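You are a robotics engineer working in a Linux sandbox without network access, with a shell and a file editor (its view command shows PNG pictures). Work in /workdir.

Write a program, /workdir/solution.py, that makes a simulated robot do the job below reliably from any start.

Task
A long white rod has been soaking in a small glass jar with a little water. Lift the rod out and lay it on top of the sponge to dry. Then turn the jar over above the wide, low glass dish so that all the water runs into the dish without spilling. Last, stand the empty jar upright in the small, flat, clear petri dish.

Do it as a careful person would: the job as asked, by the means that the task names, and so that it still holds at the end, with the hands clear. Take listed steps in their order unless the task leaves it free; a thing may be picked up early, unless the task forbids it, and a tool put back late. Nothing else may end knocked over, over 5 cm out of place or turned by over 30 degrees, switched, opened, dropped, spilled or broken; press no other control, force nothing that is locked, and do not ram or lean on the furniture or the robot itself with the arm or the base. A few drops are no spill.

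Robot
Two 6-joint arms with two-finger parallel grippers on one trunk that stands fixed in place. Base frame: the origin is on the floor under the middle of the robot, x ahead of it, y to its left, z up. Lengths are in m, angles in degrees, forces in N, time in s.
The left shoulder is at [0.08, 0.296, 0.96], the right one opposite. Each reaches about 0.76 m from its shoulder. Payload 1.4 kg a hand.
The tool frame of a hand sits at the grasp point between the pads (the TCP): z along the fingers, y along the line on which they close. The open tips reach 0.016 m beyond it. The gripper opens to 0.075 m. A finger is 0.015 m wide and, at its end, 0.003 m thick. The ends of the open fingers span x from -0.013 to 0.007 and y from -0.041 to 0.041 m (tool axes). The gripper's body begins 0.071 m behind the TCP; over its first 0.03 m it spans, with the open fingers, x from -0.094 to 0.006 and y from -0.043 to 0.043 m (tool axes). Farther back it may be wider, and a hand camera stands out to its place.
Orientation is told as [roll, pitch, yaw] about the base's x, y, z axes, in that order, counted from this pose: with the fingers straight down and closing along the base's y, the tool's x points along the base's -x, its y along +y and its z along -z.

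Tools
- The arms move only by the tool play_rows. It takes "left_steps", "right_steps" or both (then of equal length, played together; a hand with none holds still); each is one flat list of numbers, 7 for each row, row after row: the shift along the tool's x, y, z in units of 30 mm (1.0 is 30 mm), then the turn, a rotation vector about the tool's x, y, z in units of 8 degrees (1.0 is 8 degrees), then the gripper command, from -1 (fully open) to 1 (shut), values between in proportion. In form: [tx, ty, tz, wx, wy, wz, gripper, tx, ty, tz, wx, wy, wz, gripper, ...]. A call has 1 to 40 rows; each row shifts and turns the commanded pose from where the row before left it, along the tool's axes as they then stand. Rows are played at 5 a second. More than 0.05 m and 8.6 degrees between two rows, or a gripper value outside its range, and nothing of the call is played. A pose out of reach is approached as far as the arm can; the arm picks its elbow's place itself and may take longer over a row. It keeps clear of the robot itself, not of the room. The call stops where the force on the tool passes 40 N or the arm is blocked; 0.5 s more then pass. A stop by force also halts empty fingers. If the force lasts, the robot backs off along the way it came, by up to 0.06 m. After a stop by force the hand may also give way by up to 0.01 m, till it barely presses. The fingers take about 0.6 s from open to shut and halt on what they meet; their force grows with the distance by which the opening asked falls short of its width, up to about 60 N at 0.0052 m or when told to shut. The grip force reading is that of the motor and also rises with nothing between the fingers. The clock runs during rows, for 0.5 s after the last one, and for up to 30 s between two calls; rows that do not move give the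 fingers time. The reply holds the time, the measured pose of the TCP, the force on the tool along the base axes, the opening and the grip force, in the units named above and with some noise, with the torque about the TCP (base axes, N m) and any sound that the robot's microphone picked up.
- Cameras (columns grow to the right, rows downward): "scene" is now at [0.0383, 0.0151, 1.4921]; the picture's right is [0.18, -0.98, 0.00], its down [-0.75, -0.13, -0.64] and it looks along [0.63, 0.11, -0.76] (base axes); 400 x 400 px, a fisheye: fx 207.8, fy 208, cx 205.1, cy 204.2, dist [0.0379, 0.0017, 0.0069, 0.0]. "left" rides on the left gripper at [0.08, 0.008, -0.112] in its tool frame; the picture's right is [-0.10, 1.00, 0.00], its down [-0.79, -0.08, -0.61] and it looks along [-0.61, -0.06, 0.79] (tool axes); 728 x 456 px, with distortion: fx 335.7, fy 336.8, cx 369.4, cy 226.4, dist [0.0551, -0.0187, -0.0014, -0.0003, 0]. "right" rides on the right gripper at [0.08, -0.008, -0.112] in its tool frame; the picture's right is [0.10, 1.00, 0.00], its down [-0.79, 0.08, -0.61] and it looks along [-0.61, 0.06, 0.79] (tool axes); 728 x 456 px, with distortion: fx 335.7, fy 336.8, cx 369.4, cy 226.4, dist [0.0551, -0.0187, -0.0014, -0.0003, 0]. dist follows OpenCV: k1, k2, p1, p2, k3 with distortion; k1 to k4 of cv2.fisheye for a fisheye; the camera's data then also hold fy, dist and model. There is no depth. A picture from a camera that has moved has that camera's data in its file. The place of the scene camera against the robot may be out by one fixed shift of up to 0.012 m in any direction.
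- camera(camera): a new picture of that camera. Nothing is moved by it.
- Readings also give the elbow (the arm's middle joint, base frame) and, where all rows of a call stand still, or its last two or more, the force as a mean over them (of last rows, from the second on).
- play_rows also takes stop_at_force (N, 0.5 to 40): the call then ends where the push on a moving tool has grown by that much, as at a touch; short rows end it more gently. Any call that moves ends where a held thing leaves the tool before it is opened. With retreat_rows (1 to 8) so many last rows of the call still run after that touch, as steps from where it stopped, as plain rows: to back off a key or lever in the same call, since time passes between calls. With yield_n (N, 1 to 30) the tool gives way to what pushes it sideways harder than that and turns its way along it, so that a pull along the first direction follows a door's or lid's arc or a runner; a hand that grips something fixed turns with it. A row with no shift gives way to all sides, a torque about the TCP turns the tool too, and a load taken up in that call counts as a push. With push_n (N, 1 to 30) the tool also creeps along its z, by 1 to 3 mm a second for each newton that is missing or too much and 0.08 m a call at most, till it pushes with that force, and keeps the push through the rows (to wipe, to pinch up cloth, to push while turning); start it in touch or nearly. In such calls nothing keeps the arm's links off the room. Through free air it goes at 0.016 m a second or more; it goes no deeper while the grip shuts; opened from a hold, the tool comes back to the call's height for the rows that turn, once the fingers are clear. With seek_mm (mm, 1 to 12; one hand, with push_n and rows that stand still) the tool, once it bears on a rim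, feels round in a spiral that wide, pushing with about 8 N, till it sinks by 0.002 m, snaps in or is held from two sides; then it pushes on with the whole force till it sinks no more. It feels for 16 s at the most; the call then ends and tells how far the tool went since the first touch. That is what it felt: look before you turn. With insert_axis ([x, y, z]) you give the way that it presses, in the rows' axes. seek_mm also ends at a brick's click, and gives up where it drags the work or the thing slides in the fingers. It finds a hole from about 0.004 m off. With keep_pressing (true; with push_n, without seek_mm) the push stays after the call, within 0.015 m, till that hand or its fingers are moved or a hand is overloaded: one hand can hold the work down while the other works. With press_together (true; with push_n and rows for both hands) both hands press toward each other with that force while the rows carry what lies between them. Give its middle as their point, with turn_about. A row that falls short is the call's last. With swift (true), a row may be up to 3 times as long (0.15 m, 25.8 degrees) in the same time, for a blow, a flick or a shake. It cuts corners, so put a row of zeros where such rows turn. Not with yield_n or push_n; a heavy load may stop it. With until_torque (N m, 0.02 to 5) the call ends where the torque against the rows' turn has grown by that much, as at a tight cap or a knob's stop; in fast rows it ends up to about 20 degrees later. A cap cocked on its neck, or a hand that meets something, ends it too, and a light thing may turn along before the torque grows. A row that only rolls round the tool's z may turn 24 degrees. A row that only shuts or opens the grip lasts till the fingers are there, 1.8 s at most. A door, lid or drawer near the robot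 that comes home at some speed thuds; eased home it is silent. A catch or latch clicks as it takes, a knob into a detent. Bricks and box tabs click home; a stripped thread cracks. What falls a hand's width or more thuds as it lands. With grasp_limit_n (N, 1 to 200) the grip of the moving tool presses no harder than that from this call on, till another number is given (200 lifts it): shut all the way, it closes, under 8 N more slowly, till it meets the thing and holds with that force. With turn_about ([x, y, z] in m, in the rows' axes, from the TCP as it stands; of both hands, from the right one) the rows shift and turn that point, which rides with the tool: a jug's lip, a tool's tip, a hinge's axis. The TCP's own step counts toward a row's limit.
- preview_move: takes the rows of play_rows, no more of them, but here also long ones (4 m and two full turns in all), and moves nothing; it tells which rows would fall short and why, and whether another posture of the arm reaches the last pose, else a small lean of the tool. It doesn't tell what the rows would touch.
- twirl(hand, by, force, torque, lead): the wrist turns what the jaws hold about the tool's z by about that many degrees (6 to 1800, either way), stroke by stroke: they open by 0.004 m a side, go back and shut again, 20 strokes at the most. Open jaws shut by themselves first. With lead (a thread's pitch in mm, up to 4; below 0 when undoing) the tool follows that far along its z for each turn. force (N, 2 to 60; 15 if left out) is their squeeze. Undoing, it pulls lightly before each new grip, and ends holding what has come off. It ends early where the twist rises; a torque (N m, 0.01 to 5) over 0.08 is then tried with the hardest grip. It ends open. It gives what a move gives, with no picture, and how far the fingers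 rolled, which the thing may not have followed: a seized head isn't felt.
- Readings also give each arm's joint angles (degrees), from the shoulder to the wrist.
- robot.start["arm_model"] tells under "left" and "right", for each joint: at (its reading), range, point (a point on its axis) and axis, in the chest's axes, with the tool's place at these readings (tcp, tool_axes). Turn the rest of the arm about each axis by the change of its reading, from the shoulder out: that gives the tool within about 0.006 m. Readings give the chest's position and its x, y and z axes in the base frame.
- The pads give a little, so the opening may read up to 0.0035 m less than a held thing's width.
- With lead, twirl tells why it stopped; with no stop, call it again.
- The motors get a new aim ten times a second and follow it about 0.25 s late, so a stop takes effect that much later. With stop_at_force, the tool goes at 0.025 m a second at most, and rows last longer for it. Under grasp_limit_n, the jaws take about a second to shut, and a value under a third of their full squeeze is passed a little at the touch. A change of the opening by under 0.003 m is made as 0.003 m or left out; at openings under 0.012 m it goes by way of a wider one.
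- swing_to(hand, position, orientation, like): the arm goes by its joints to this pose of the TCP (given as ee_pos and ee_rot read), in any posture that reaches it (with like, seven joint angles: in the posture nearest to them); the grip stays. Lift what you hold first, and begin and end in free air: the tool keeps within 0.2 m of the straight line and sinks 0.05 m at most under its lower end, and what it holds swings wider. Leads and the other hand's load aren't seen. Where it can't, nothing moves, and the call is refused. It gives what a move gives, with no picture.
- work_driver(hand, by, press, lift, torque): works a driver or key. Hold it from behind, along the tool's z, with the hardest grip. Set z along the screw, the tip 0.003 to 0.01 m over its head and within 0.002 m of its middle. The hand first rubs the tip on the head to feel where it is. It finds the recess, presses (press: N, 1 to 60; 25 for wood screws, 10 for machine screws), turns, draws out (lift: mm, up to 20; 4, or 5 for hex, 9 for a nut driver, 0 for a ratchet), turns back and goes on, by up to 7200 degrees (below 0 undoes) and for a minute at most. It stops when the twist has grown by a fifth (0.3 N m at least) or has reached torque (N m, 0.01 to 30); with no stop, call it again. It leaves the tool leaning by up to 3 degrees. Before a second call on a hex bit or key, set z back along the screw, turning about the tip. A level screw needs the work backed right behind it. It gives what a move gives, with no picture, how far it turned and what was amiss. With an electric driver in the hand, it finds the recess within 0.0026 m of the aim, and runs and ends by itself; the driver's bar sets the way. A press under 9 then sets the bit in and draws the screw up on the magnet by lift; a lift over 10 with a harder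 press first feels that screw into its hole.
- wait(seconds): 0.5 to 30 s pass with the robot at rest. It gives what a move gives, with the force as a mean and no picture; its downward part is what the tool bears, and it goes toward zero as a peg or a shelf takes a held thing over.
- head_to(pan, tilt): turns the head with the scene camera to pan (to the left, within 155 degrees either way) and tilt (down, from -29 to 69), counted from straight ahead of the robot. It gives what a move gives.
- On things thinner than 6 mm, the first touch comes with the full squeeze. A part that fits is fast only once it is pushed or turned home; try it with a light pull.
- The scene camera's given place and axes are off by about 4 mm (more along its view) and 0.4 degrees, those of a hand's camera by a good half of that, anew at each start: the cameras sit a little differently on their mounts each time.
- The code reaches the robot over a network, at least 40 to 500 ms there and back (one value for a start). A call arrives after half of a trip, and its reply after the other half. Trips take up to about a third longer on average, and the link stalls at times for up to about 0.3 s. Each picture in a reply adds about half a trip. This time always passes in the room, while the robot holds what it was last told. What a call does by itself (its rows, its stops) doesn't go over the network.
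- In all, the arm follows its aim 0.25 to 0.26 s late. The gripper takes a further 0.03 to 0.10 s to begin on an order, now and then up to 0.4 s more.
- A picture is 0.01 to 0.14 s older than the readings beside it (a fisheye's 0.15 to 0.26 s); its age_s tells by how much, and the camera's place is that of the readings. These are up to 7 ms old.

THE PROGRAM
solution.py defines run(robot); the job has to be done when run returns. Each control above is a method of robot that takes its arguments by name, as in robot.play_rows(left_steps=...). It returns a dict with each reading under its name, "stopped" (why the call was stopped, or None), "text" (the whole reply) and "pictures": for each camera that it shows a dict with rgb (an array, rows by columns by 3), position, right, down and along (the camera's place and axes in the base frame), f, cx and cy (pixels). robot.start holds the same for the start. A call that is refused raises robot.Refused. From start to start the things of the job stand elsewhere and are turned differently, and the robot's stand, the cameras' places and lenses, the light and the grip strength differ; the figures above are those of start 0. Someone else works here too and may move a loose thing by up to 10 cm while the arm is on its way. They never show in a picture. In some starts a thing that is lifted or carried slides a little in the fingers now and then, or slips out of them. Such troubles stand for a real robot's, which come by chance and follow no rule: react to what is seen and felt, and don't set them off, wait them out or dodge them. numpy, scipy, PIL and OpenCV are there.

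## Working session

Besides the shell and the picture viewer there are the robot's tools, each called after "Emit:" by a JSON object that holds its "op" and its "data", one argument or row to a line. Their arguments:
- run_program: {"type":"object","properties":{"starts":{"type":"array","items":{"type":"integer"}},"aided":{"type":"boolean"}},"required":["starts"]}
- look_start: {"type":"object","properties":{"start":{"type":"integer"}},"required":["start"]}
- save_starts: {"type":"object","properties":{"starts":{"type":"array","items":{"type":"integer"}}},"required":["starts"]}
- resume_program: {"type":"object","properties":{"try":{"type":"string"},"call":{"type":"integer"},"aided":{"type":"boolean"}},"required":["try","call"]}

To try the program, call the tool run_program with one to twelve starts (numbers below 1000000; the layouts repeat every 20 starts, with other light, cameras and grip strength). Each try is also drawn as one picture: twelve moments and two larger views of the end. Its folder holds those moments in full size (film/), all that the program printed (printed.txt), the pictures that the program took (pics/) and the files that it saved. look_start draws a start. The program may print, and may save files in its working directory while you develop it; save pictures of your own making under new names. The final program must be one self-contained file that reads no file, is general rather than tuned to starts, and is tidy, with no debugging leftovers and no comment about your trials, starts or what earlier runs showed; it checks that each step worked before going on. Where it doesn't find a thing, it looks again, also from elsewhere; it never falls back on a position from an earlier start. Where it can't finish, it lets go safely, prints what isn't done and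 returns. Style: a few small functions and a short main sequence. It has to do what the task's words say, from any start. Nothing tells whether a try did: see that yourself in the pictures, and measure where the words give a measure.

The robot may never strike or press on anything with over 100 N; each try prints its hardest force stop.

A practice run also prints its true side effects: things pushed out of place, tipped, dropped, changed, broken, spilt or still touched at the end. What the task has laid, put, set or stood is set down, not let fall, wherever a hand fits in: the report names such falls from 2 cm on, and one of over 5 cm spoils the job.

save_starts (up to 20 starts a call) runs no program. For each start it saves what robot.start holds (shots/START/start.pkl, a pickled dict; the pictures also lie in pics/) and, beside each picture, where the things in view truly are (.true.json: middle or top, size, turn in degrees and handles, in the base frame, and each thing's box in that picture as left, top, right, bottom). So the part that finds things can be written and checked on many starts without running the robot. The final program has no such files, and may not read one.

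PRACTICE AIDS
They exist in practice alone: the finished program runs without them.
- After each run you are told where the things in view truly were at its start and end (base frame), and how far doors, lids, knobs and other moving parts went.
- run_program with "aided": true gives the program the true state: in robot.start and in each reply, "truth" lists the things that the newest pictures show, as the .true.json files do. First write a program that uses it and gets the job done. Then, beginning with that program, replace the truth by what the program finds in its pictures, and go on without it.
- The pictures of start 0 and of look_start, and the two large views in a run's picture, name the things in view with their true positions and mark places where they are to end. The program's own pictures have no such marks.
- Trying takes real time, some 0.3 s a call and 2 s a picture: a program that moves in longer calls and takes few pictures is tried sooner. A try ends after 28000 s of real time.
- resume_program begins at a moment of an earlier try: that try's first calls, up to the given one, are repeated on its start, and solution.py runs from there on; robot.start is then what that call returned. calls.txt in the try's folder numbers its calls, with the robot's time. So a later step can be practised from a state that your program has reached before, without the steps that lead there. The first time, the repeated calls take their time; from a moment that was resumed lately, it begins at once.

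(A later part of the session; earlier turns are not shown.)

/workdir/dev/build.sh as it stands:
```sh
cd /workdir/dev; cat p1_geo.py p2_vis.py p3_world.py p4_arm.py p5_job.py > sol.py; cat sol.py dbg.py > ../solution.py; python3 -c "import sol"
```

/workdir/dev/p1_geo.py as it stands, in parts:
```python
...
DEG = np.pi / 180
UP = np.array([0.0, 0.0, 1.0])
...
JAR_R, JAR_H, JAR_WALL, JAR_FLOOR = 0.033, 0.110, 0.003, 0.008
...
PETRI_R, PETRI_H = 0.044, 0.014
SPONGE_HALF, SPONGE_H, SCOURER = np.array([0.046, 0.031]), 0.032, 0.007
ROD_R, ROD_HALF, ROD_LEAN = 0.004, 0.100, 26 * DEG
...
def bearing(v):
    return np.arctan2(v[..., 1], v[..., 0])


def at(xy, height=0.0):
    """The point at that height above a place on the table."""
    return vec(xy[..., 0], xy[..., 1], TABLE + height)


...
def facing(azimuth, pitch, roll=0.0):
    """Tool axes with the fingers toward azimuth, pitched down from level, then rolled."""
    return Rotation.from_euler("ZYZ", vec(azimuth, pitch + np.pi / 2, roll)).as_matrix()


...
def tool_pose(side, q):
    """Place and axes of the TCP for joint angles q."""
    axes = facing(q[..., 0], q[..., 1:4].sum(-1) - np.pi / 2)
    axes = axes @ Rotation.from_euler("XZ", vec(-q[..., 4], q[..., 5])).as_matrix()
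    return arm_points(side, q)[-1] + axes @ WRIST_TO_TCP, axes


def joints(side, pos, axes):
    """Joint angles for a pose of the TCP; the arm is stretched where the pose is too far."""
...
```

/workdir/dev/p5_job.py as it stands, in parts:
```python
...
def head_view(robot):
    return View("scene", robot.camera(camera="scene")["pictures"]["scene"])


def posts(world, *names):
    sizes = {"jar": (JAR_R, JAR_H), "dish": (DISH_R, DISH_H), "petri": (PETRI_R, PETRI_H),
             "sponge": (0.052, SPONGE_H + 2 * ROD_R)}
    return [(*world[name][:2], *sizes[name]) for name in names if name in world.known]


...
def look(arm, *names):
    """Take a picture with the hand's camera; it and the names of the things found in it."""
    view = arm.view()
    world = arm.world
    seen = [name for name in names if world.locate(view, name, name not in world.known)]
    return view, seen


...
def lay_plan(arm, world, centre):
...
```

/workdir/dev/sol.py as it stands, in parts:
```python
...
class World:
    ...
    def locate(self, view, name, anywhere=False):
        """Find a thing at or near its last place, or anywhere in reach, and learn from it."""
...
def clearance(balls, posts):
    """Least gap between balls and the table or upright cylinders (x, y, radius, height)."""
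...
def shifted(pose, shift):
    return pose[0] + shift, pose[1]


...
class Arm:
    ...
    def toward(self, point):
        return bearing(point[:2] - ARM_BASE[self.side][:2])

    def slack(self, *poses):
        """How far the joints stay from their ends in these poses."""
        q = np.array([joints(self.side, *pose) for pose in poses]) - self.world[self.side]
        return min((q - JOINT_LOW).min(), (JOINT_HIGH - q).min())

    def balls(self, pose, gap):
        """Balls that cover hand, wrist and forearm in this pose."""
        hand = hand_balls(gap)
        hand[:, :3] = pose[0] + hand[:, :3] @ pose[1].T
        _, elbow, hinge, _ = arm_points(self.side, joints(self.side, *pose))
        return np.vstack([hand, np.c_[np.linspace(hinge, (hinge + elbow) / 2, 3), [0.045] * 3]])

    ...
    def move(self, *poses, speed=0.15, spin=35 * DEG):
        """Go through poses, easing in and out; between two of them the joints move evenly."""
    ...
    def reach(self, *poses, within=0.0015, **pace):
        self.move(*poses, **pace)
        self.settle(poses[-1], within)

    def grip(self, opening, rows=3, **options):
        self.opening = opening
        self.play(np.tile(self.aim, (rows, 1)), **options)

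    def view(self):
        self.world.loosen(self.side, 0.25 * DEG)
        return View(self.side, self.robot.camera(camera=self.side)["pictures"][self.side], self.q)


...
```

```bash
cd /workdir; cat dev/p2_vis.py dev/p3_world.py
```

```text
# ---------------------------------------------------------------- outlines
# An outline function maps many guesses of a thing's place (one a row) and the eye to curves.
# Each curve runs so that the picture's darker side is on its left, and names its kind of edge.

SHADE, GREEN, TINT, LINE, EITHER = range(5)


def arc(centre, radius, start, end, count):
    angles = np.linspace(start, end, count, axis=-1)
    return centre[:, None] + radius * level(angles)


def stroke(start, end, count):
    return np.linspace(start, end, count, axis=1)


def glass_outline(place, eye, radius, height, kind):
    """Both sides and both halves of the rim of an upright glass."""
    foot, top = at(place), at(place, height)
    near = bearing(eye - foot)
    half = np.arccos(radius / np.maximum(np.linalg.norm((eye - foot)[:, :2], axis=1), 1.01 * radius))
    right, left = foot + radius * level(near + half), foot + radius * level(near - half)
    low, high = 0.12 * height * UP, 0.96 * height * UP
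    return [(stroke(right + low, right + high, 15), SHADE), (stroke(left + high, left + low, 15), SHADE),
            (arc(top, radius - 0.001, near + 2.0, near + 2 * np.pi - 2.0, 11), kind),
            (arc(top, radius - JAR_WALL, near + 1.0, near - 1.0, 13), kind)]


def jar_outline(place, eye):
    near = bearing(eye - at(place))
    floor = arc(at(place, JAR_FLOOR), JAR_R - JAR_WALL, near - 1.1, near + 1.1, 13)
    return glass_outline(place, eye, JAR_R, JAR_H, SHADE) + [(floor, SHADE)]


def dish_outline(place, eye):
    near = bearing(eye - at(place))
    floor = arc(at(place, 0.004), DISH_R - 0.002, near - 1.1, near + 1.1, 13)
    return glass_outline(place, eye, DISH_R, DISH_H, TINT) + [(floor, TINT)]


def petri_outline(place, eye):
    start = np.zeros(len(place))
    return [(arc(at(place, PETRI_H), PETRI_R - 0.0008, start, start + 2 * np.pi, 49), LINE)]


def sponge_outline(place, eye):
    """The green layer: its upper edge on the far sides, its lower edge on the near ones."""
    curves = []
    for quarter in range(4):
        out, along = (level(place[:, 2] + k * np.pi / 2) for k in (quarter, quarter + 1))
        middle = at(place, SPONGE_H) + SPONGE_HALF[quarter % 2] * out
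        middle[:, 2] -= SCOURER * (((eye - middle) * out).sum(-1) > 0)
        half = (SPONGE_HALF[1 - quarter % 2] - 0.008) * along
        curves.append((stroke(middle - half, middle + half, 11), GREEN))
    return curves


def bar_outline(start, end, eye, kind):
    """The two flanks of a piece of the rod."""
    flank = ROD_R * unit(np.cross(end - start, eye - start))
    return [(stroke(start + flank, end + flank, 18), kind), (stroke(end - flank, start - flank, 18), kind)]


def leaning_rod(place):
    """Upper end and upward direction of the rod in the jar, from (x, y, azimuth, lean)."""
    lean = place[..., 3:]
    up = np.sin(lean) * level(place[..., 2]) + np.cos(lean) * UP
    on_rim = at(place, JAR_H) + (JAR_R - JAR_WALL - ROD_R / np.cos(lean)) * level(place[..., 2])
    return on_rim + (2 * ROD_HALF - (JAR_H - JAR_FLOOR - 0.002) / np.cos(lean)) * up, up


def leaning_outline(place, eye):
    """The rod in the jar; its end tells a lean toward the eye from one away."""
    top, up = leaning_rod(place)
    flank = 0.5 * ROD_R * unit(np.cross(up, eye - top))
    return bar_outline(top - 0.15 * up, top - 0.004 * up, eye, EITHER) + [(stroke(top + flank, top - flank, 8), EITHER)]


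# ---------------------------------------------------------------- pictures

class View:
    """A picture, prepared for matching outlines against it."""

    def __init__(self, name, picture, q=None):
        self.name, self.lens, self.q = name, picture, q
        self.eye = np.array(picture["position"])
        self.axes = np.array([picture[k] for k in ("right", "down", "along")]).T
        red, green, blue = cv2.split(cv2.GaussianBlur(picture["rgb"].astype(np.float32), (0, 0), 0.8) + 10)
        shade = np.log(red + green + blue)
        dark = cv2.dilate(np.uint8(shade < np.percentile(shade, 90) - 1.0), np.ones((3, 3), np.uint8))
        clear = np.where(dark, np.nan, 1.0)
        self.layers = {SHADE: clear * shade / 0.02, LINE: clear * shade / 0.015,
                       TINT: clear * np.log(blue) / 0.015, EITHER: shade / 0.1,
                       GREEN: -np.clip(np.log(green / red), -0.1, 0.25) / 0.1}

    def pose(self, errors):
        """The camera's true place and axes for each row of errors of its carrier."""
        if self.q is None:
            return self.eye + errors[:, :3], turn(errors[:, 3:]) @ self.axes
        pos, axes = tool_pose(self.name, self.q)
        true_pos, true_axes = tool_pose(self.name, self.q + errors)
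        twist = true_axes @ axes.T
        return true_pos + twist @ (self.eye - pos), twist @ self.axes

    def pixels(self, points):
        """Pixels of points given in the camera's own axes."""
        x, y, z = np.moveaxis(points, -1, 0)
        k = self.lens["dist"]
        if self.lens["model"] == "fisheye":
            r = np.hypot(x, y) + 1e-9
            angle = np.arctan2(r, z)
            scale = angle * np.polyval([k[3], k[2], k[1], k[0], 1], angle ** 2) / r
            u, v = x * scale, y * scale
        else:
            x, y = x / np.maximum(z, 1e-3), y / np.maximum(z, 1e-3)
            r2 = np.minimum(x * x + y * y, 2.5)
            scale = np.polyval([k[4], k[1], k[0], 1], r2) + 2 * (k[2] * y + k[3] * x) * (r2 < 2.5)
            u, v = x * scale + k[3] * r2, y * scale + k[2] * r2
        return vec(self.lens["f"] * u + self.lens["cx"], self.lens["fy"] * v + self.lens["cy"])

    def trace(self, outline, guesses):
        """Pixels, normals toward the brighter side and kinds along an outline, for rows of
        guesses that hold the six errors of the camera's carrier and then the thing's place."""
        eye, axes = self.pose(guesses[:, :6])
        spots, normals, kinds = [], [], []
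        for points, kind in outline(guesses[:, 6:], eye):
            uv = self.pixels((points - eye[:, None]) @ axes)
            step = np.gradient(uv, axis=1)
            spots.append(uv)
            normals.append(unit(vec(-step[..., 1], step[..., 0])))
            kinds += [kind] * uv.shape[1]
        return np.concatenate(spots, 1), np.concatenate(normals, 1), np.array(kinds)

    def contrast(self, spots, normals, kinds, reach=1.5):
        """How strongly the picture shows the expected edge at each spot; nan outside it."""
        out = np.empty(spots.shape[:-1])
        for kind in set(kinds):
            def sample(shift):
                uv = spots[:, kinds == kind] + shift * normals[:, kinds == kind]
                return map_coordinates(self.layers[kind], [uv[..., 1], uv[..., 0]], order=1, cval=np.nan)
            bright, dark = sample(reach), sample(-reach)
            if kind == LINE:
                bright, dark = np.minimum(bright, dark), sample(0)
            out[:, kinds == kind] = abs(bright - dark) if kind == EITHER else bright - dark
        return out

    def match(self, outline, guesses, reach=1.5):
        """From -1 to 1: the share of each guessed outline that the picture bears out."""
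        scores = []
        for part in np.array_split(guesses, len(guesses) // 2000 + 1):
            contrast = np.tanh(self.contrast(*self.trace(outline, part), reach))
            scores.append(np.nansum(contrast, 1) / np.maximum(np.isfinite(contrast).sum(1), 0.85 * contrast.shape[1]))
        return np.concatenate(scores)


def search(view, outline, mean, cov, spread, count):
    """The best of many random guesses, bred over some rounds, and how well it matches."""
    random = np.random.default_rng(0)
    spread = np.r_[np.zeros(6), spread]
    weight = np.linalg.inv(cov + np.diag(spread ** 2))
    guesses = random.multivariate_normal(mean, cov, count) + random.uniform(-1, 1, (count, len(mean))) * spread
    jitter = 0.3 * cov + np.diag(spread ** 2) * 8 / count ** (2 / max(np.count_nonzero(spread), 2))
    for keep, reach in ((60, 3.0), (20, 2.5), (8, 2.0), (4, 1.5), (1, 1.5)):
        surprise = np.einsum("ij,jk,ik->i", guesses - mean, weight, guesses - mean)
        best = guesses[np.argsort(0.003 * surprise - view.match(outline, guesses, reach))[:keep]]
        offspring = np.repeat(best, 1800 // keep, 0)
        guesses = np.vstack([best, offspring + random.multivariate_normal(0 * mean, jitter, len(offspring))])
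        jitter = jitter * 0.4
    return best[0], view.match(outline, best)[0]


def refine(view, outline, guess, mean, cov):
    """Fit an outline to the nearest edges, held by a prior; the fit and its covariance."""
    root = np.linalg.cholesky(cov)
    z = np.linalg.solve(root, guess - mean)
    for window in (4.0, 3.0, 2.0):
        spots, normals, kinds = view.trace(outline, (mean + root @ z)[None])
        shifts = np.arange(-window, window + 0.1, 0.25)
        line = spots + shifts[:, None, None] * normals
        contrast = np.nan_to_num(view.contrast(line, np.broadcast_to(normals, line.shape), kinds, 1.2))
        peak = (contrast * np.exp(-0.5 * (shifts[:, None] / window) ** 2)).argmax(0)
        edges = spots[0] + shifts[peak, None] * normals[0]
        trust = np.tanh(np.maximum(contrast.max(0), 0) / 2) * (abs(shifts[peak]) < window)

        def misfit(z):
            gaps = ((view.trace(outline, (mean + root @ z)[None])[0][0] - edges) * normals[0]).sum(-1)
            return np.r_[trust * gaps / (1 + (gaps / window * 3) ** 2) ** 0.35, z]
        fit = least_squares(misfit, z, diff_step=1e-4, max_nfev=8)
        z = fit.x
    return mean + root @ z, root @ np.linalg.inv(fit.jac.T @ fit.jac) @ root.T


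# ---------------------------------------------------------------- what is known

SLOTS = {"scene": range(0, 6), "left": range(6, 12), "right": range(12, 18), "sponge": [18, 19, 20],
         "jar": [21, 22], "rod in jar": [21, 22, 23, 24], "dish": [25, 26], "petri": [27, 28]}
# outline, least match, how far to search round the last known place, how well a search tells the place
THINGS = {"sponge": (sponge_outline, 0.55, [0.12, 0.12, 1.6], [0.02, 0.02, 0.2]),
          "jar": (jar_outline, 0.55, [0.12, 0.12], [0.02, 0.02]),
          "rod in jar": (leaning_outline, 0.55, [0, 0, 3.2, 0], [0, 0, 0.3, 0.02]),
          "dish": (dish_outline, 0.55, [0.12, 0.12], [0.02, 0.02]),
          "petri": (petri_outline, 0.35, [0.12, 0.12], [0.02, 0.02])}
SAG = np.array([0, 0.6, -0.6, 1.0, 0, 0])


class World:
    """Kalman filter over the errors of the head and the arms, and the places of the things."""

    def __init__(self):
        self.mean, self.cov = np.zeros(29), np.eye(29) * 1e-6
        self.set("scene", 0, np.diag([0.008] * 3 + [0.4 * DEG] * 3) ** 2)
        for side in ARM_BASE:
            self.set(side, SAG * DEG, (np.diag([0.8, 0.7, 0.8, 1.2, 1.5, 2.0]) ** 2 + 6 * np.outer(SAG, SAG)) * DEG ** 2)
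        self["rod in jar"] = [0, 0, 0, ROD_LEAN]
        self.known = set()

    def __getitem__(self, name):
        return self.mean[SLOTS[name]]

    def __setitem__(self, name, value):
        self.mean[SLOTS[name]] = value

    def set(self, name, value, cov):
        """Start afresh on those parts of an entry for which cov gives a spread."""
        fresh = np.diag(cov) > 0
        slots = np.array(SLOTS[name])[fresh]
        self.mean[slots] = np.broadcast_to(value, fresh.shape)[fresh]
        self.cov[slots], self.cov[:, slots] = 0, 0
        self.cov[np.ix_(slots, slots)] = cov[np.ix_(fresh, fresh)]

    def loosen(self, name, sigma):
        self.cov[SLOTS[name], SLOTS[name]] += np.square(sigma)

    def belief(self, view, name):
        slots = [*SLOTS[view.name], *SLOTS[name]]
        return slots, self.mean[slots], self.cov[np.ix_(slots, slots)]

    def locate(self, view, name, anywhere=False):
        """Find a thing at or near its last place, or anywhere in reach, and learn from it."""
        outline, enough, spread, sigma = THINGS[name]
        slots, mean, cov = self.belief(view, name)
        near, near_score = search(view, outline, mean, cov, 0 * mean[6:], 2000) if name in self.known else (mean, -1)
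        if anywhere:
            mean[6:8], spread = [0.6, 0.0], [0.25, 0.42, *spread[2:]]
        far, far_score = search(view, outline, mean, cov, spread, 40000 if anywhere else 12000)
        self.last = near_score, far_score
        if max(near_score, far_score) < enough:
            return False
        if far_score > near_score + 0.08:
            near = far
            self.set(name, far[6:], np.diag(sigma) ** 2)
        slots, mean, cov = self.belief(view, name)
        fit, fit_cov = refine(view, outline, near, mean, cov)
        gain = self.cov[:, slots] @ np.linalg.inv(cov)
        self.mean += gain @ (fit - mean)
        self.cov += gain @ (fit_cov - cov) @ gain.T
        self.known.add(name)
        return True
```

```bash
cd /workdir; cat dev/p4_arm.py dev/p5_job.py
```

```text
# ---------------------------------------------------------------- the arm

class Trouble(Exception):
    """A step can't be done, or didn't work."""


def hand_balls(gap):
    """Balls (x, y, z, radius) in tool axes that cover the gripper and its camera."""
    balls = [(-0.044, 0, -0.125, 0.036), (-0.044, 0, -0.166, 0.038), (0.09, 0, -0.125, 0.02), (0.04, 0, -0.125, 0.012)]
    for side in (-1, 1):
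        y = gap / 2
        balls += [(-0.002, side * (y + 0.002), 0.006, 0.01), (-0.008, side * (y + 0.004), -0.022, 0.017),
                  (-0.002, side * (y + 0.008), -0.056, 0.017), (-0.04, side * (y + 0.008), -0.06, 0.017),
                  (-0.015, side * 0.025, -0.087, 0.025), (-0.072, side * 0.025, -0.087, 0.025)]
    return np.array(balls)


def clearance(balls, posts):
    """Least gap between balls and the table or upright cylinders (x, y, radius, height)."""
    posts = np.array([*posts, (0, 0, 9, 0)])
    aside = np.linalg.norm(balls[:, None, :2] - posts[:, :2], axis=-1) - posts[:, 2]
    above = balls[:, None, 2] - TABLE - posts[:, 3]
    gaps = np.hypot(np.maximum(aside, 0), np.maximum(above, 0)) + np.minimum(np.maximum(aside, above), 0)
    return (gaps - balls[:, 3:]).min()


def shifted(pose, shift):
    return pose[0] + shift, pose[1]


def line(start, end, count=5):
    """Poses along the straight way from one pose to another."""
    twist = Rotation.from_matrix(end[1] @ start[1].T).as_rotvec()
    return [(start[0] + t * (end[0] - start[0]), turn(t * twist) @ start[1]) for t in np.linspace(0, 1, count + 1)[1:]]


class Arm:
    """Moves one arm to true poses, allowing for its error and for its soft joints."""

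    def __init__(self, robot, world, side):
        self.robot, self.world, self.side = robot, world, side
        self.note(robot.start)
        self.aim, self.trim, self.opening = self.q, np.zeros(6), 0.075

    def note(self, reply):
        axes = Rotation.from_euler("xyz", reply[self.side + "_ee_rot"], degrees=True).as_matrix() @ FINGERS_DOWN
        self.q = joints(self.side, np.array(reply[self.side + "_ee_pos"]), axes)
        self.gap = reply[self.side + "_finger_gap"]

    def pose(self):
        return tool_pose(self.side, self.q + self.world[self.side])

    def toward(self, point):
        return bearing(point[:2] - ARM_BASE[self.side][:2])

    def slack(self, *poses):
        """How far the joints stay from their ends in these poses."""
        q = np.array([joints(self.side, *pose) for pose in poses]) - self.world[self.side]
        return min((q - JOINT_LOW).min(), (JOINT_HIGH - q).min())

    def balls(self, pose, gap):
        """Balls that cover hand, wrist and forearm in this pose."""
        hand = hand_balls(gap)
        hand[:, :3] = pose[0] + hand[:, :3] @ pose[1].T
        _, elbow, hinge, _ = arm_points(self.side, joints(self.side, *pose))
        return np.vstack([hand, np.c_[np.linspace(hinge, (hinge + elbow) / 2, 3), [0.045] * 3]])

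    def play(self, path, **options):
        """Play a path of joint aims, one a row."""
        pos, axes = tool_pose(self.side, np.vstack([self.aim, path]))
        shifts = np.einsum("nji,nj->ni", axes[:-1], np.diff(pos, axis=0)) / 0.03
        turns = Rotation.from_matrix(axes[:-1].transpose(0, 2, 1) @ axes[1:]).as_rotvec(degrees=True) / 8
        rows = np.c_[shifts, turns, [1 - 2 * self.opening / 0.075] * len(path)]
        for start in range(0, len(rows), 40):
            reply = self.robot.play_rows(**{self.side + "_steps": rows[start:start + 40].ravel().tolist()}, **options)
            self.note(reply)
            if reply["stopped"]:
                self.aim, self.trim = self.q, np.zeros(6)
                raise Trouble("the %s arm was stopped: %s" % (self.side, reply["stopped"]))
        self.aim = path[-1]

    def move(self, *poses, speed=0.15, spin=35 * DEG):
        """Go through poses, easing in and out; between two of them the joints move evenly."""
        goals = [joints(self.side, *pose) - self.world[self.side] + self.trim for pose in poses]
        knots = np.vstack([self.aim, np.clip(goals, JOINT_LOW - 1.5 * DEG, JOINT_HIGH + 1.5 * DEG)])
        fine = np.vstack([np.linspace(a, b, 10, endpoint=False) for a, b in zip(knots, knots[1:])] + [knots[-1]])
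        pos, axes = tool_pose(self.side, fine)
        angles = Rotation.from_matrix(axes[:-1].transpose(0, 2, 1) @ axes[1:]).magnitude()
        times = np.r_[0, np.cumsum(np.maximum(np.linalg.norm(np.diff(pos, axis=0), axis=1) / speed, angles / spin) + 1e-6)]
        steps = np.r_[0.3, 0.7, np.ones(int(times[-1] * 5)), 0.7, 0.3]
        ticks = np.cumsum(steps) / steps.sum() * times[-1]
        self.play(np.array([np.interp(ticks, times, column) for column in fine.T]).T)

    def settle(self, pose, within=0.0015, tries=4):
        """Push the aim past the joints' friction until the tool is at the pose."""
        for _ in range(tries):
            pos, axes = self.pose()
            if np.linalg.norm(pos - pose[0]) < within and Rotation.from_matrix(axes.T @ pose[1]).magnitude() < 1.2 * DEG:
                break
            miss = joints(self.side, *pose) - self.world[self.side] - self.q
            self.trim = np.clip(self.trim + 0.8 * miss, -4 * DEG, 4 * DEG)
            self.move(pose)

    def reach(self, *poses, within=0.0015, **pace):
        self.move(*poses, **pace)
        self.settle(poses[-1], within)

    def grip(self, opening, rows=3, **options):
        self.opening = opening
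        self.play(np.tile(self.aim, (rows, 1)), **options)

    def view(self):
        self.world.loosen(self.side, 0.25 * DEG)
        return View(self.side, self.robot.camera(camera=self.side)["pictures"][self.side], self.q)


# ---------------------------------------------------------------- looking

def head_view(robot):
    return View("scene", robot.camera(camera="scene")["pictures"]["scene"])


def posts(world, *names):
    sizes = {"jar": (JAR_R, JAR_H), "dish": (DISH_R, DISH_H), "petri": (PETRI_R, PETRI_H),
             "sponge": (0.052, SPONGE_H + 2 * ROD_R)}
    return [(*world[name][:2], *sizes[name]) for name in names if name in world.known]


def first(candidates, what):
    for candidate in candidates:
        return candidate
    raise Trouble("no way to " + what)


def lookout(arm, xy, back, height):
    """A pose from which the hand's camera sees a place below the fingers."""
    azimuth = arm.toward(xy)
    poses = ((at(xy, height) - (back + more) * level(azimuth), facing(azimuth, (52 - 90 * more) * DEG))
             for more in np.arange(0, 0.2, 0.02))
    return first((pose for pose in poses if arm.slack(pose) > 3 * DEG), "look there")


def look(arm, *names):
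    """Take a picture with the hand's camera; it and the names of the things found in it."""
    view = arm.view()
    world = arm.world
    seen = [name for name in names if world.locate(view, name, name not in world.known)]
    return view, seen


def survey(robot, arm, world):
    robot.head_to(pan=0, tilt=45)
    head = head_view(robot)
    for name in ("sponge", "jar", "dish"):
        world.locate(head, name, True)
    pos, _ = arm.pose()
    arm.move((pos + [-0.03, 0, 0.12], facing(0, 75 * DEG)), lookout(arm, world["jar"], 0.27, 0.24))
    look(arm, "sponge", "jar", "dish", "petri")
    arm.move(lookout(arm, world["jar"] + [-0.04, -0.14], 0.2, 0.24))
    look(arm, "sponge", "jar", "dish", "petri")
    return head


def find_lean(world, views):
    guesses = np.tile(world["rod in jar"], (180, 1))
    guesses[:, 2] = np.linspace(-np.pi, np.pi, 180)
    score = sum(view.match(leaning_outline, np.c_[np.tile(world[view.name], (180, 1)), guesses], 2.0) for view in views)
    world.set("rod in jar", guesses[score.argmax()], np.diag([0, 0, 0.08, 0.02]) ** 2)
    world.known.add("rod in jar")


# ---------------------------------------------------------------- the rod

ROD_GRIP = 0.028


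def rod_grasp(arm):
    top, up = leaning_rod(arm.world["rod in jar"])
    ahead = level(arm.toward(top))
    fingers = unit(ahead - (ahead @ up) * up)
    return top - ROD_GRIP * up, np.c_[-up, np.cross(up, fingers), fingers]


def pick_rod(robot, arm, world):
    arm.move(lookout(arm, world["jar"], 0.17, 0.2))
    view, seen = look(arm, "sponge", "jar", "dish", "petri")
    head = head_view(robot)
    world.locate(head, "jar")
    find_lean(world, [view, head])
    world.locate(view, "rod in jar")
    grasp = rod_grasp(arm)
    arm.reach(shifted(grasp, -0.06 * grasp[1][:, 2]), within=0.003)
    look(arm, "jar", "rod in jar")
    grasp = rod_grasp(arm)
    arm.reach(*line(arm.pose(), grasp, 3), speed=0.06)
    look(arm, "rod in jar")
    arm.grip(0.022)
    arm.grip(0.0)
    print("rod gap", arm.gap)
    arm.view()
    length = 2 * ROD_HALF - ROD_GRIP
    pos, axes = arm.pose()
    tip = at(world["jar"], JAR_H + 0.025)
    ends = (facing(arm.toward(tip), pitch * DEG) for pitch in (0, -5, -10, -15, -20))
    end = first((a for a in ends if arm.slack((tip - length * a[:, 0], a)) > 3 * DEG), "lift the rod")
    arm.move(*[(p - length * a[:, 0], a) for p, a in line((pos + length * axes[:, 0], axes), (tip, end))], speed=0.08)
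    print("rod gap", arm.gap)
    arm.view()
    return np.array([length - ROD_HALF, 0, 0])


def lay_plan(arm, world, centre):
    spot = at(world["sponge"], SPONGE_H + ROD_R)
    plans = []
    for azimuth, lean in itertools.product(np.arange(-180, 180, 10) * DEG, np.arange(-50, 51, 5) * DEG):
        along = level(azimuth)
        fingers = turn(lean * along) @ -UP
        axes = np.c_[along, np.cross(fingers, along), fingers]
        pose = spot - axes @ centre, axes
        if arm.slack(pose, shifted(pose, 0.05 * UP)) < 4 * DEG:
            continue
        rod = np.c_[spot + np.linspace(-1, 1, 9)[:, None] * ROD_HALF * along, [ROD_R] * 9]
        room = min(clearance(arm.balls(pose, 0.03)[[0, 1, 2, 3, 6, 7, 8, 9, 12, 13, 14, 15, 16, 17, 18]], posts(world, "jar", "dish")),
                   clearance(rod + [0, 0, 0.03, 0], posts(world, "jar", "dish") + [(*world["petri"], PETRI_R, JAR_H)]))
        plans.append((min(room, 0.03) * 100 - 2 * abs(lean) + 0.3 * abs(np.cos(azimuth - world["sponge"][2])), pose, room, lean, azimuth))
    best = max(plans, key=lambda plan: plan[0])
    print("lay", best[2], np.degrees(best[3:]), np.degrees(joints(arm.side, *best[1])))
    return best[1]


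def lay_rod(robot, arm, world, centre):
    pose = lay_plan(arm, world, centre)
    hover = first((p for p in (shifted(pose, h * UP - 0.05 * pose[1][:, 2] + 0.04 * pose[1][:, 0]) for h in (0.1, 0.08, 0.06, 0.04)) if arm.slack(p) > 2 * DEG), "hover")
    arm.move(hover)
    look(arm, "sponge", "jar", "petri")
    head_view(robot)
    pose = at(world["sponge"], SPONGE_H + ROD_R) - pose[1] @ centre, pose[1]
    arm.reach(shifted(pose, 0.025 * UP), speed=0.08)
    look(arm, "sponge", "petri")
    pose = at(world["sponge"], SPONGE_H + ROD_R) - pose[1] @ centre, pose[1]
    arm.reach(shifted(pose, 0.006 * UP), speed=0.03)
    arm.reach(shifted(pose, -0.001 * UP), speed=0.02)
    arm.view()
    arm.grip(0.014)
    arm.grip(0.03)
    arm.view()
    arm.move(shifted(pose, -0.04 * pose[1][:, 2]), hover, speed=0.08)
    arm.grip(0.075)
    arm.view()


# ---------------------------------------------------------------- the jar

def jar_grasp(arm, world):
    plans = []
    for swing, pitch, height in itertools.product(np.arange(-25, 26, 5) * DEG, np.arange(20, 41, 2) * DEG, (0.065, 0.07, 0.075, 0.08, 0.085)):
        axes = facing(arm.toward(world["jar"]) + swing, pitch)
        pose = at(world["jar"], height) + 0.004 * axes[:, 2], axes
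        if arm.slack(pose, shifted(pose, 0.03 * UP)) < 3 * DEG:
            continue
        room = clearance(arm.balls(pose, 0.075), posts(world, "sponge", "dish", "petri"))
        plans.append((min(room, 0.012) * 300 - abs(swing) - 2 * abs(pitch - 33 * DEG) - 30 * height, pose, room, swing, pitch, height))
    best = max(plans, key=lambda plan: plan[0])
    print("jar grasp", best[2], np.degrees(best[3:5]), best[5])
    return best[1]


def pick_jar(robot, arm, world):
    arm.move(lookout(arm, world["jar"], 0.17, 0.2))
    look(arm, "sponge", "jar", "dish", "petri")
    grasp = jar_grasp(arm, world)
    offset = grasp[0] - at(world["jar"])
    for back in (0.09, 0.05):
        arm.reach((at(world["jar"]) + offset - back * grasp[1][:, 2], grasp[1]), speed=0.1)
        look(arm, "jar", "petri")
    grasp = at(world["jar"]) + offset, grasp[1]
    arm.settle(shifted(grasp, -0.05 * grasp[1][:, 2]), 0.001)
    arm.reach(*line(arm.pose(), grasp, 3), speed=0.04)
    look(arm, "jar")
    pos, axes = arm.pose()
    arm.grip(0.0)
    print("jar gap", arm.gap)
    arm.view()
    arm.reach(shifted(grasp, 0.03 * UP), speed=0.06, within=0.004)
    print("jar gap", arm.gap, np.degrees(arm.trim))
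    arm.view()
    return axes.T @ (at(world["jar"]) - pos), axes.T @ UP


def jar_balls(pose, held):
    foot, up = pose[0] + pose[1] @ held[0], pose[1] @ held[1]
    side = unit(np.cross(up, pose[1][:, 1]))
    ring = JAR_R * level(np.arange(12) * np.pi / 6)[:, :2] @ [side, np.cross(up, side)]
    return np.c_[np.vstack([foot + ring, foot + JAR_H * up + ring]), np.zeros(24)]


def pour_path(arm, world, held, sign, short):
    pitch0 = np.arcsin(-held[1][2])
    azimuth = arm.toward(world["dish"])
    aim = at(world["dish"]) - short * level(azimuth)
    path = []
    for roll, pitch in ((0, pitch0), (25, 25 * DEG), (50, 20 * DEG), (70, 17 * DEG), (85, 15 * DEG), (100, 12 * DEG), (113, 5 * DEG), (113, -10 * DEG), (113, -20 * DEG)):
        for less in np.arange(0, 30, 3) * DEG:
            axes = facing(azimuth, pitch - less, sign * roll * DEG)
            up = axes @ held[1]
            down = unit(up * up[2] - UP) if roll else -sign * axes[:, 1]
            lip = axes @ held[0] + JAR_H * up + JAR_R * down
            pose = aim - lip + 0.3 * UP, axes
            balls = np.vstack([arm.balls(pose, 0.066), jar_balls(pose, held)])
            for _ in range(4):
                balls = np.vstack([arm.balls(pose, 0.066), jar_balls(pose, held)])
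                pose = shifted(pose, (0.02 - clearance(balls, posts(world, "dish", "sponge"))) * UP)
            if arm.slack(pose) > 2 * DEG:
                break
        else:
            return None
        path.append(pose)
        print("pour", roll, round(np.degrees(pitch - less)), round(np.degrees(np.arccos(up[2]))), (pose[0] + lip).round(3))
    return path


def pour(robot, arm, world, held):
    path = first((p for p in (pour_path(arm, world, held, 1, short) for short in (0, 0.02, 0.035, 0.05)) if p), "pour")
    pos, axes = arm.pose()
    high = shifted((pos, axes), (path[0][0][2] - pos[2]) * UP - 0.04 * level(arm.toward(pos)))
    arm.move(high, speed=0.1)
    arm.view()
    head_view(robot)
    arm.reach(path[0], speed=0.1, within=0.005)
    arm.move(*path[1:3], spin=25 * DEG)
    for pose in path[3:]:
        arm.move(pose, spin=15 * DEG)
        arm.view()
        head_view(robot)
    robot.wait(seconds=2)
    arm.view()
    arm.move(*path[-2::-1], high)
    print("jar gap", arm.gap)
    arm.view()


def stand_jar(robot, arm, world, held):
    pitch0 = np.arcsin(-held[1][2])
    azimuth = arm.toward(world["petri"])
    axes = facing(azimuth, pitch0)
    pose = at(world["petri"], 0.002) - axes @ held[0], axes
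    arm.move((at(world["petri"], 0.2) - 0.14 * level(azimuth) + 0.1 * level(azimuth + np.pi / 2), facing(azimuth, 55 * DEG)))
    look(arm, "petri", "sponge")
    arm.move((at(world["petri"], 0.15) - 0.1 * level(azimuth) + 0.085 * level(azimuth + np.pi / 2), facing(azimuth, 45 * DEG)))
    look(arm, "petri")
    pose = at(world["petri"], 0.002) - axes @ held[0], axes
    arm.reach(shifted(pose, 0.06 * UP), speed=0.1)
    arm.view()
    arm.reach(shifted(pose, 0.02 * UP), speed=0.05)
    arm.view()
    for h in (0.01, 0.005, 0.0, -0.005):
        arm.move(shifted(pose, h * UP), speed=0.02)
        print("down", h, (arm.pose()[0] - pose[0]) * 1000)
    arm.view()
    arm.grip(0.075)
    arm.view()
    arm.move(*line(arm.pose(), shifted(arm.pose(), -0.09 * axes[:, 2]), 3), speed=0.06)
    arm.move(lookout(arm, world["petri"], 0.2, 0.22))
    look(arm, "petri", "sponge")
    head_view(robot)


def run(robot):
    world = World()
    arm = Arm(robot, world, "right")
    survey(robot, arm, world)
    centre = pick_rod(robot, arm, world)
    lay_rod(robot, arm, world, centre)
    held = pick_jar(robot, arm, world)
    pour(robot, arm, world, held)
    stand_jar(robot, arm, world, held)
```

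```bash
cd /workdir; cat dev/dbg.py dev/mont.py dev/vis.py; cat runs/009_start5/printed.txt | head -80
```

```text
# ======================= practice logging (not part of the final program)
import pickle as _pickle, traceback as _tb, sys as _sys
_run = run
_LOG = []
np.set_printoptions(precision=3, suppress=True, linewidth=170)
_NM = {'sponge': 'sponge', 'jar': 'rod jar', 'rod in jar': 'rod jar', 'dish': 'crystallising dish', 'petri': 'petri dish'}
class _Spy:
    def __init__(s, robot):
        s.r = robot; s.start = robot.start; s.Refused = robot.Refused; s.T = {}; s.n = 0; s.pics = 0; s.clock = 0; s.note(robot.start)
    def note(s, r):
        s.clock = r.get('clock', s.clock)
        for t in r.get('truth', []):
            old = s.T.get(t['name'])
            if old and (np.abs(np.subtract(old['centre'], t['centre'])).max() > 0.0015 or abs(old.get('tilt', 0) - t.get('tilt', 0)) > 1):
                print('    ~ call', s.n, s.clock, t['name'][-8:], t['centre'], 'tilt', t.get('tilt'), 'yaw', t.get('yaw'))
            elif old: continue
            s.T[t['name']] = t
        for l in r['text'].split('\n'):
            if not l.startswith(('clock', 'left_', 'right_', 'chest', 'head pan', 'right joints allow', 'left joints allow', 'taken')): print('    !', s.n, l[:200])
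    def __getattr__(s, name):
        def call(**k):
            r = getattr(s.r, name)(**k); s.n += 1; s.note(r)
            f = _sys._getframe(1); st = []
            while f and f.f_code.co_name != 'run': st.append(f.f_code.co_name); f = f.f_back
            _LOG.append(dict(n=s.n, name=name, args=k, reply=r, stack=st, mean=_W[0].mean.copy() if _W else None, cov=_W[0].cov.copy() if _W else None))
            return r
        return call
_W = []; _S = []
_init = World.__init__
def _i(self): _init(self); _W[:] = [self]
World.__init__ = _i
_locate = World.locate
def _l(self, view, name, *a, **k):
    ok = _locate(self, view, name, *a, **k)
    t = _S[0].T.get(_NM.get(name)) if _S else None
    print('  loc', _S[0].n if _S else '', view.name, name, 'OK' if ok else '--', np.round(getattr(self, 'last', 0), 2), self[name], ((self[name][:2] - t['centre'][:2]) * 1000).round() if t else '')
    return ok
World.locate = _l
def run(robot):
    spy = _Spy(robot); _S[:] = [spy]
    try: _run(spy)
    except Exception: _tb.print_exc(file=_sys.stdout)
    _pickle.dump((robot.start, _LOG), open('log.pkl', 'wb'))
    print('.' * 1500 if _QUIET else '')
_QUIET = False
import sys,numpy as np,glob
from PIL import Image,ImageDraw
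def mont(ims,out,cols=2,labels=None):
    h=max(i.shape[0] for i in ims);w=max(i.shape[1] for i in ims)
    rows=-(-len(ims)//cols);M=np.zeros((rows*h,cols*w,3),np.uint8)
    for k,i in enumerate(ims):
        if i.ndim==2:i=np.dstack([i]*3)
        M[k//cols*h:k//cols*h+i.shape[0],k%cols*w:k%cols*w+i.shape[1]]=i[...,:3]
    I=Image.fromarray(M);d=ImageDraw.Draw(I)
    if labels:
        for k,l in enumerate(labels): d.text((k%cols*w+3,k//cols*h+3),l,fill=(255,0,0))
    I.save(out)
if __name__=='__main__':
    fs=sys.argv[3:]
    ims=[np.array(Image.open(f).convert('RGB')) for f in fs]
    ims=[i[::-1,::-1] if i.shape[1]==728 else i for i in ims]
    mont(ims,sys.argv[1],int(sys.argv[2]),[f.split('/')[-1] for f in fs])
import numpy as np,cv2,pickle,json
from kin import *
from mont import mont
def project(cam,P):
    P=np.asarray(P,float);d=P-np.asarray(cam['position'])
    x=d@np.asarray(cam['right']);y=d@np.asarray(cam['down']);z=d@np.asarray(cam['along'])
    k=cam['dist']
    if cam['model']=='fisheye':
        r=np.hypot(x,y)+1e-12;t=np.arctan2(r,z);t2=t*t
        s=t*(1+t2*(k[0]+t2*(k[1]+t2*(k[2]+t2*k[3]))))/r;u,v=x*s,y*s
    else:
        z=np.maximum(z,1e-3);x=x/z;y=y/z;r2=np.minimum(x*x+y*y,2.5);s=1+r2*(k[0]+r2*(k[1]+r2*k[4]))
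        u=x*s+2*k[2]*x*y+k[3]*(r2+2*x*x);v=y*s+k[2]*(r2+2*y*y)+2*k[3]*x*y
    return np.stack([cam['f']*u+cam['cx'],cam['fy']*v+cam['cy']],-1)
def circle(c,r,z,n=60):
    a=np.linspace(0,2*np.pi,n);return np.stack([c[0]+r*np.cos(a),c[1]+r*np.sin(a),z+0*a],1)
def shapes(truth):
    out=[]
    for t in truth:
        c=np.array(t['centre'])
        if t['name'] in('rod jar','petri dish','crystallising dish','masking tape roll'):
            for z in t['foot_top_z']: out.append(circle(c,t['size'][0]/2,z))
        if t['name']=='sponge':
            k=np.array(t['corners']+t['corners'][:1]);k[:,2]=t['top_z'];out.append(k)
        if t['name']=='white stirring rod':
            tl=np.radians(t['tilt']);y=np.radians(t['yaw'])
            d=np.array([np.sin(tl)*np.cos(y),np.sin(tl)*np.sin(y),np.cos(tl)]);out.append(c+np.linspace(-.1,.1,9)[:,None]*d)
    return out
def draw(cam,curves,S=1,col=(255,0,0),im=None):
    if im is None: im=cv2.resize(np.ascontiguousarray(cam['rgb']),None,fx=S,fy=S,interpolation=cv2.INTER_CUBIC)
    for c in curves:
        uv=(project(cam,c)+0.5)*S-0.5
        cv2.polylines(im,[np.clip(uv*16,-1e6,1e6).round().astype(np.int32)],False,col,1,cv2.LINE_AA,4)
    return im
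if __name__=='__main__':
    import sys
    L=pickle.load(open(sys.argv[1]+'/log.pkl','rb'));T=L[0][1]['truth']
    ims=[]
    for tag,r in L[1:]:
        for n,cam in r['pictures'].items():
            if n!='scene' and tag!='a': ims.append(draw(cam,shapes(T))[::-1,::-1])
    mont(ims,'/tmp/a.png',2)
    print(L[-2][1]['truth'])
  loc 2 scene sponge OK [-1.    0.96] [ 0.514 -0.08   0.459] [-1.  4.]
  loc 2 scene jar OK [-1.    0.91] [ 0.633 -0.011] [-3.  3.]
  loc 2 scene dish OK [-1.    0.97] [0.602 0.199] [-0.  4.]
  loc 4 right sponge OK [0.73 0.73] [ 0.513 -0.08   0.452] [-2.  4.]
  loc 4 right jar OK [0.8  0.82] [ 0.632 -0.008] [-4.  6.]
  loc 4 right dish OK [0.92 0.91] [0.6   0.204] [-2.  9.]
  loc 4 right petri OK [-1.    0.79] [ 0.626 -0.153] [-6.  7.]
  loc 6 right sponge OK [0.82 0.82] [ 0.508 -0.077  0.441] [-7.  7.]
  loc 6 right jar OK [0.79 0.8 ] [ 0.631 -0.007] [-5.  7.]
  loc 6 right dish OK [0.95 0.96] [0.598 0.203] [-4.  8.]
  loc 6 right petri OK [0.88 0.86] [ 0.624 -0.154] [-8.  6.]
  loc 8 right sponge -- [0.28 0.29] [ 0.508 -0.078  0.441] [-7.  6.]
  loc 8 right jar OK [0.86 0.87] [ 0.629 -0.01 ] [-7.  4.]
  loc 8 right dish OK [0.84 0.84] [0.594 0.2  ] [-8.  5.]
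  loc 8 right petri OK [0.47 0.02] [ 0.622 -0.157] [-10.   3.]
  loc 9 scene jar OK [0.9 0.9] [ 0.627 -0.011] [-9.  3.]
  loc 9 right rod in jar OK [1. 1.] [ 0.628 -0.011 -0.764  0.464] [-8.  3.]
  loc 13 right jar -- [0.17 0.33] [ 0.628 -0.011] [-8.  3.]
  loc 13 right rod in jar OK [0.84 0.85] [ 0.627 -0.01  -0.771  0.463] [-9.  4.]
  loc 19 right rod in jar OK [0.89 0.9 ] [ 0.627 -0.01  -0.774  0.462] [-9.  4.]
    ~ call 21 36.9 ring rod [0.651, -0.031, 0.979] tilt 27 yaw -47.0
    ~ call 21 36.9 rod jar [0.637, -0.017, 0.935] tilt 0 yaw -46.0
rod gap 0.0063
    ~ call 23 40.3 ring rod [0.637, -0.017, 1.097] tilt 2 yaw -43.0
rod gap 0.0063
lay 0.062000000000000055 [ 0. 80.] [ 14.025  38.979  66.809  74.212   0.    114.025]
Traceback (most recent call last):
  File "solution.py", line 780, in run
    try: _run(spy)
         ~~~~^^^^^
  File "solution.py", line 734, in run
    lay_rod(robot, arm, world, centre)
    ~~~~~~~^^^^^^^^^^^^^^^^^^^^^^^^^^^
  File "solution.py", line 594, in lay_rod
    hover = first((p for p in (shifted(pose, h * UP - 0.05 * pose[1][:, 2] + 0.04 * pose[1][:, 0]) for h in (0.1, 0.08, 0.06, 0.04)) if arm.slack(p) > 2 * DEG), "hover")
  File "solution.py", line 493, in first
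    raise Trouble("no way to " + what)
<run_path>.Trouble: no way to hover
```

View /workdir/start0/pics/000_scene.png

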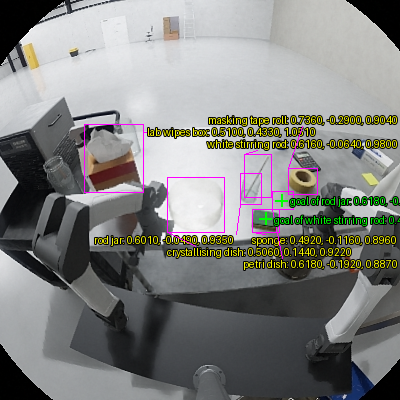

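```bash
cd /workdir; ls runs/009_start5 runs/009_start5/pics runs/009_start5/film; cat runs/009_start5/calls.txt | cut -c1-150 | head -30; nproc
```

```text
runs/009_start5:
calls.txt
film
film.png
log.pkl
pics
printed.txt
solution.py

runs/009_start5/film:
00_0s.png
01_1s.png
02_1s.png
03_7s.png
04_16s.png
05_18s.png
06_18s.png
07_23s.png
08_29s.png
09_36s.png
10_36s.png
11_40s.png

runs/009_start5/pics:
000_left.json
000_left.png
000_right.json
000_right.png
000_scene.json
000_scene.png
002_scene.json
002_scene.png
005_right.json
005_right.png
007_right.json
007_right.png
010_right.json
010_right.png
011_scene.json
011_scene.png
016_right.json
016_right.png
023_right.json
023_right.png
027_right.json
027_right.png
029_right.json
029_right.png
1 1.2 s head_to
2 1.3 s camera
3 7.0 s play_rows
4 7.1 s camera
5 11.4 s play_rows
6 11.4 s camera
7 15.8 s play_rows
8 15.9 s camera
9 17.9 s camera
10 21.8 s play_rows
11 23.2 s play_rows
12 24.6 s play_rows
13 24.6 s camera
14 27.8 s play_rows
15 29.2 s play_rows
16 30.6 s play_rows
17 32.0 s play_rows
18 33.3 s play_rows
19 33.4 s camera
20 35.5 s play_rows
21 36.9 s play_rows
22 37.0 s camera
23 40.3 s play_rows
24 40.4 s camera
2
```

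```bash
cd /workdir; python3 dev/mont.py m0.png 2 runs/009_start5/pics/{010,016,023,027,029}_right.png runs/009_start5/film/11_40s.png
```

```text
(no output)
```

View /workdir/m0.png

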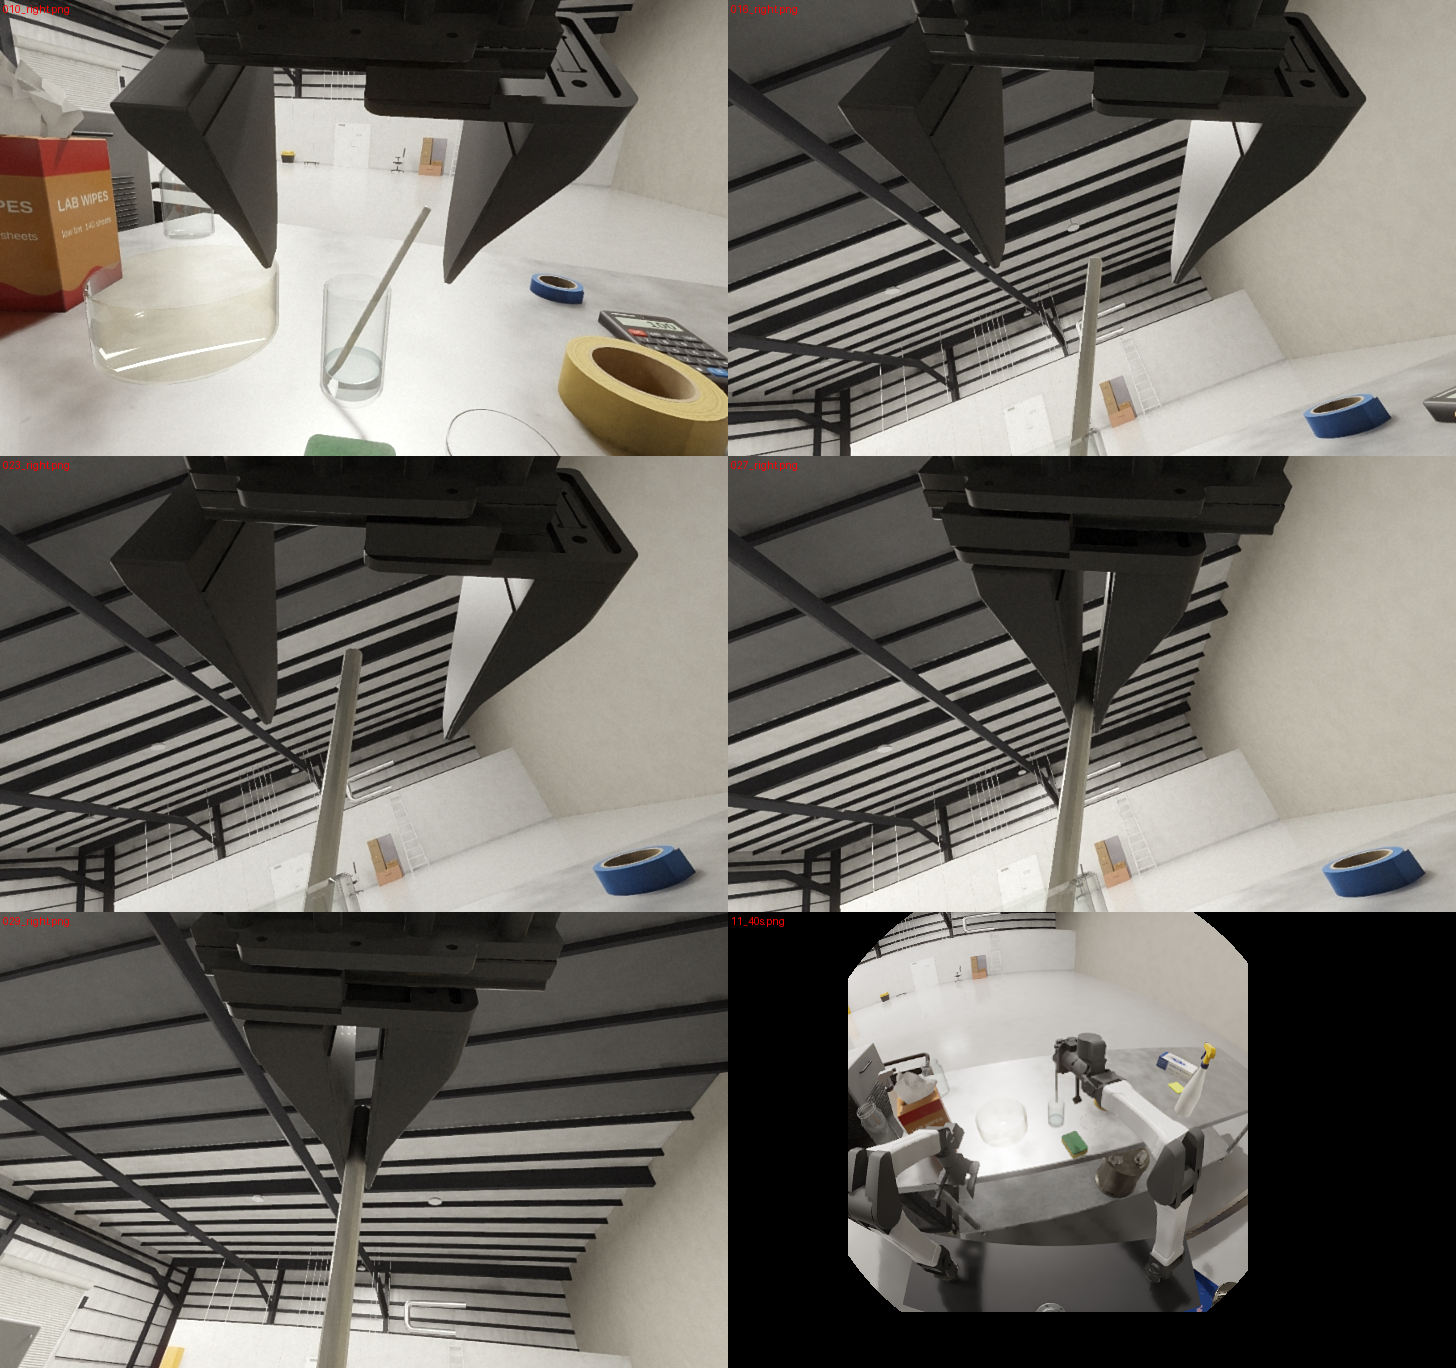

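```bash
cd /workdir/dev; python3 - <<'E'
s=open('p5_job.py').read()
a=s.index('def lay_plan');b=s.index('# ---------------------------------------------------------------- the jar')
s=s[:a]+'''def lay_plan(arm, world, centre):
    spot = at(world["sponge"], SPONGE_H + ROD_R)
    plans = []
    for swing, pitch, side in itertools.product(np.arange(-60, 61, 10) * DEG, np.arange(45, 81, 5) * DEG, (1, -1)):
        axes = facing(arm.toward(spot) + swing, pitch, side * np.pi / 2)
        pose = spot - axes @ centre, axes
        if arm.slack(pose, shifted(pose, 0.1 * UP)) < 4 * DEG:
            continue
        rod = np.c_[spot + np.linspace(-1, 1, 9)[:, None] * ROD_HALF * axes[:, 0], [ROD_R] * 9]
        room = min(clearance(arm.balls(pose, 0.03) + [0, 0, 0.02, 0], posts(world, "jar", "dish")),
                   clearance(rod, posts(world, "jar", "dish") + [(*world["petri"], PETRI_R, JAR_H)]))
        plans.append((min(room, 0.03) * 100 + pitch - 0.5 * abs(swing) + 0.2 * side + 0.3 * abs(np.cos(bearing(axes[:, 0]) - world["sponge"][2])), pose, room, swing, pitch, side))
    best = max(plans, key=lambda plan: plan[0])
    print("lay", best[2], np.degrees(best[3:5]), best[5], np.degrees(joints(arm.side, *best[1])))
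    return best[1]


def lay_rod(robot, arm, world, centre):
    pose = lay_plan(arm, world, centre)
    q = joints(arm.side, *pose)
    high = tool_pose(arm.side, np.r_[arm.q[:4] + world[arm.side][:4], 0, q[5]])
    hover = shifted(pose, 0.1 * UP)
    arm.move(high)
    arm.view()
    world.locate(head_view(robot), "sponge")
    arm.move(hover)
    look(arm, "sponge", "jar", "petri")
    world.locate(head_view(robot), "sponge")
    pose = at(world["sponge"], SPONGE_H + ROD_R) - pose[1] @ centre, pose[1]
    arm.reach(shifted(pose, 0.025 * UP), speed=0.08)
    look(arm, "sponge", "petri")
    world.locate(head_view(robot), "sponge")
    pose = at(world["sponge"], SPONGE_H + ROD_R) - pose[1] @ centre, pose[1]
    arm.reach(shifted(pose, 0.006 * UP), speed=0.03)
    arm.reach(shifted(pose, -0.001 * UP), speed=0.02)
    arm.view()
    arm.grip(0.014)
    arm.grip(0.03)
    arm.view()
    arm.move(shifted(pose, -0.04 * pose[1][:, 2]), hover, speed=0.08)
    arm.grip(0.075)
    arm.view()


'''+s[b:]
open('p5_job.py','w').write(s)
E
sh build.sh
```

```text
(no output)
```

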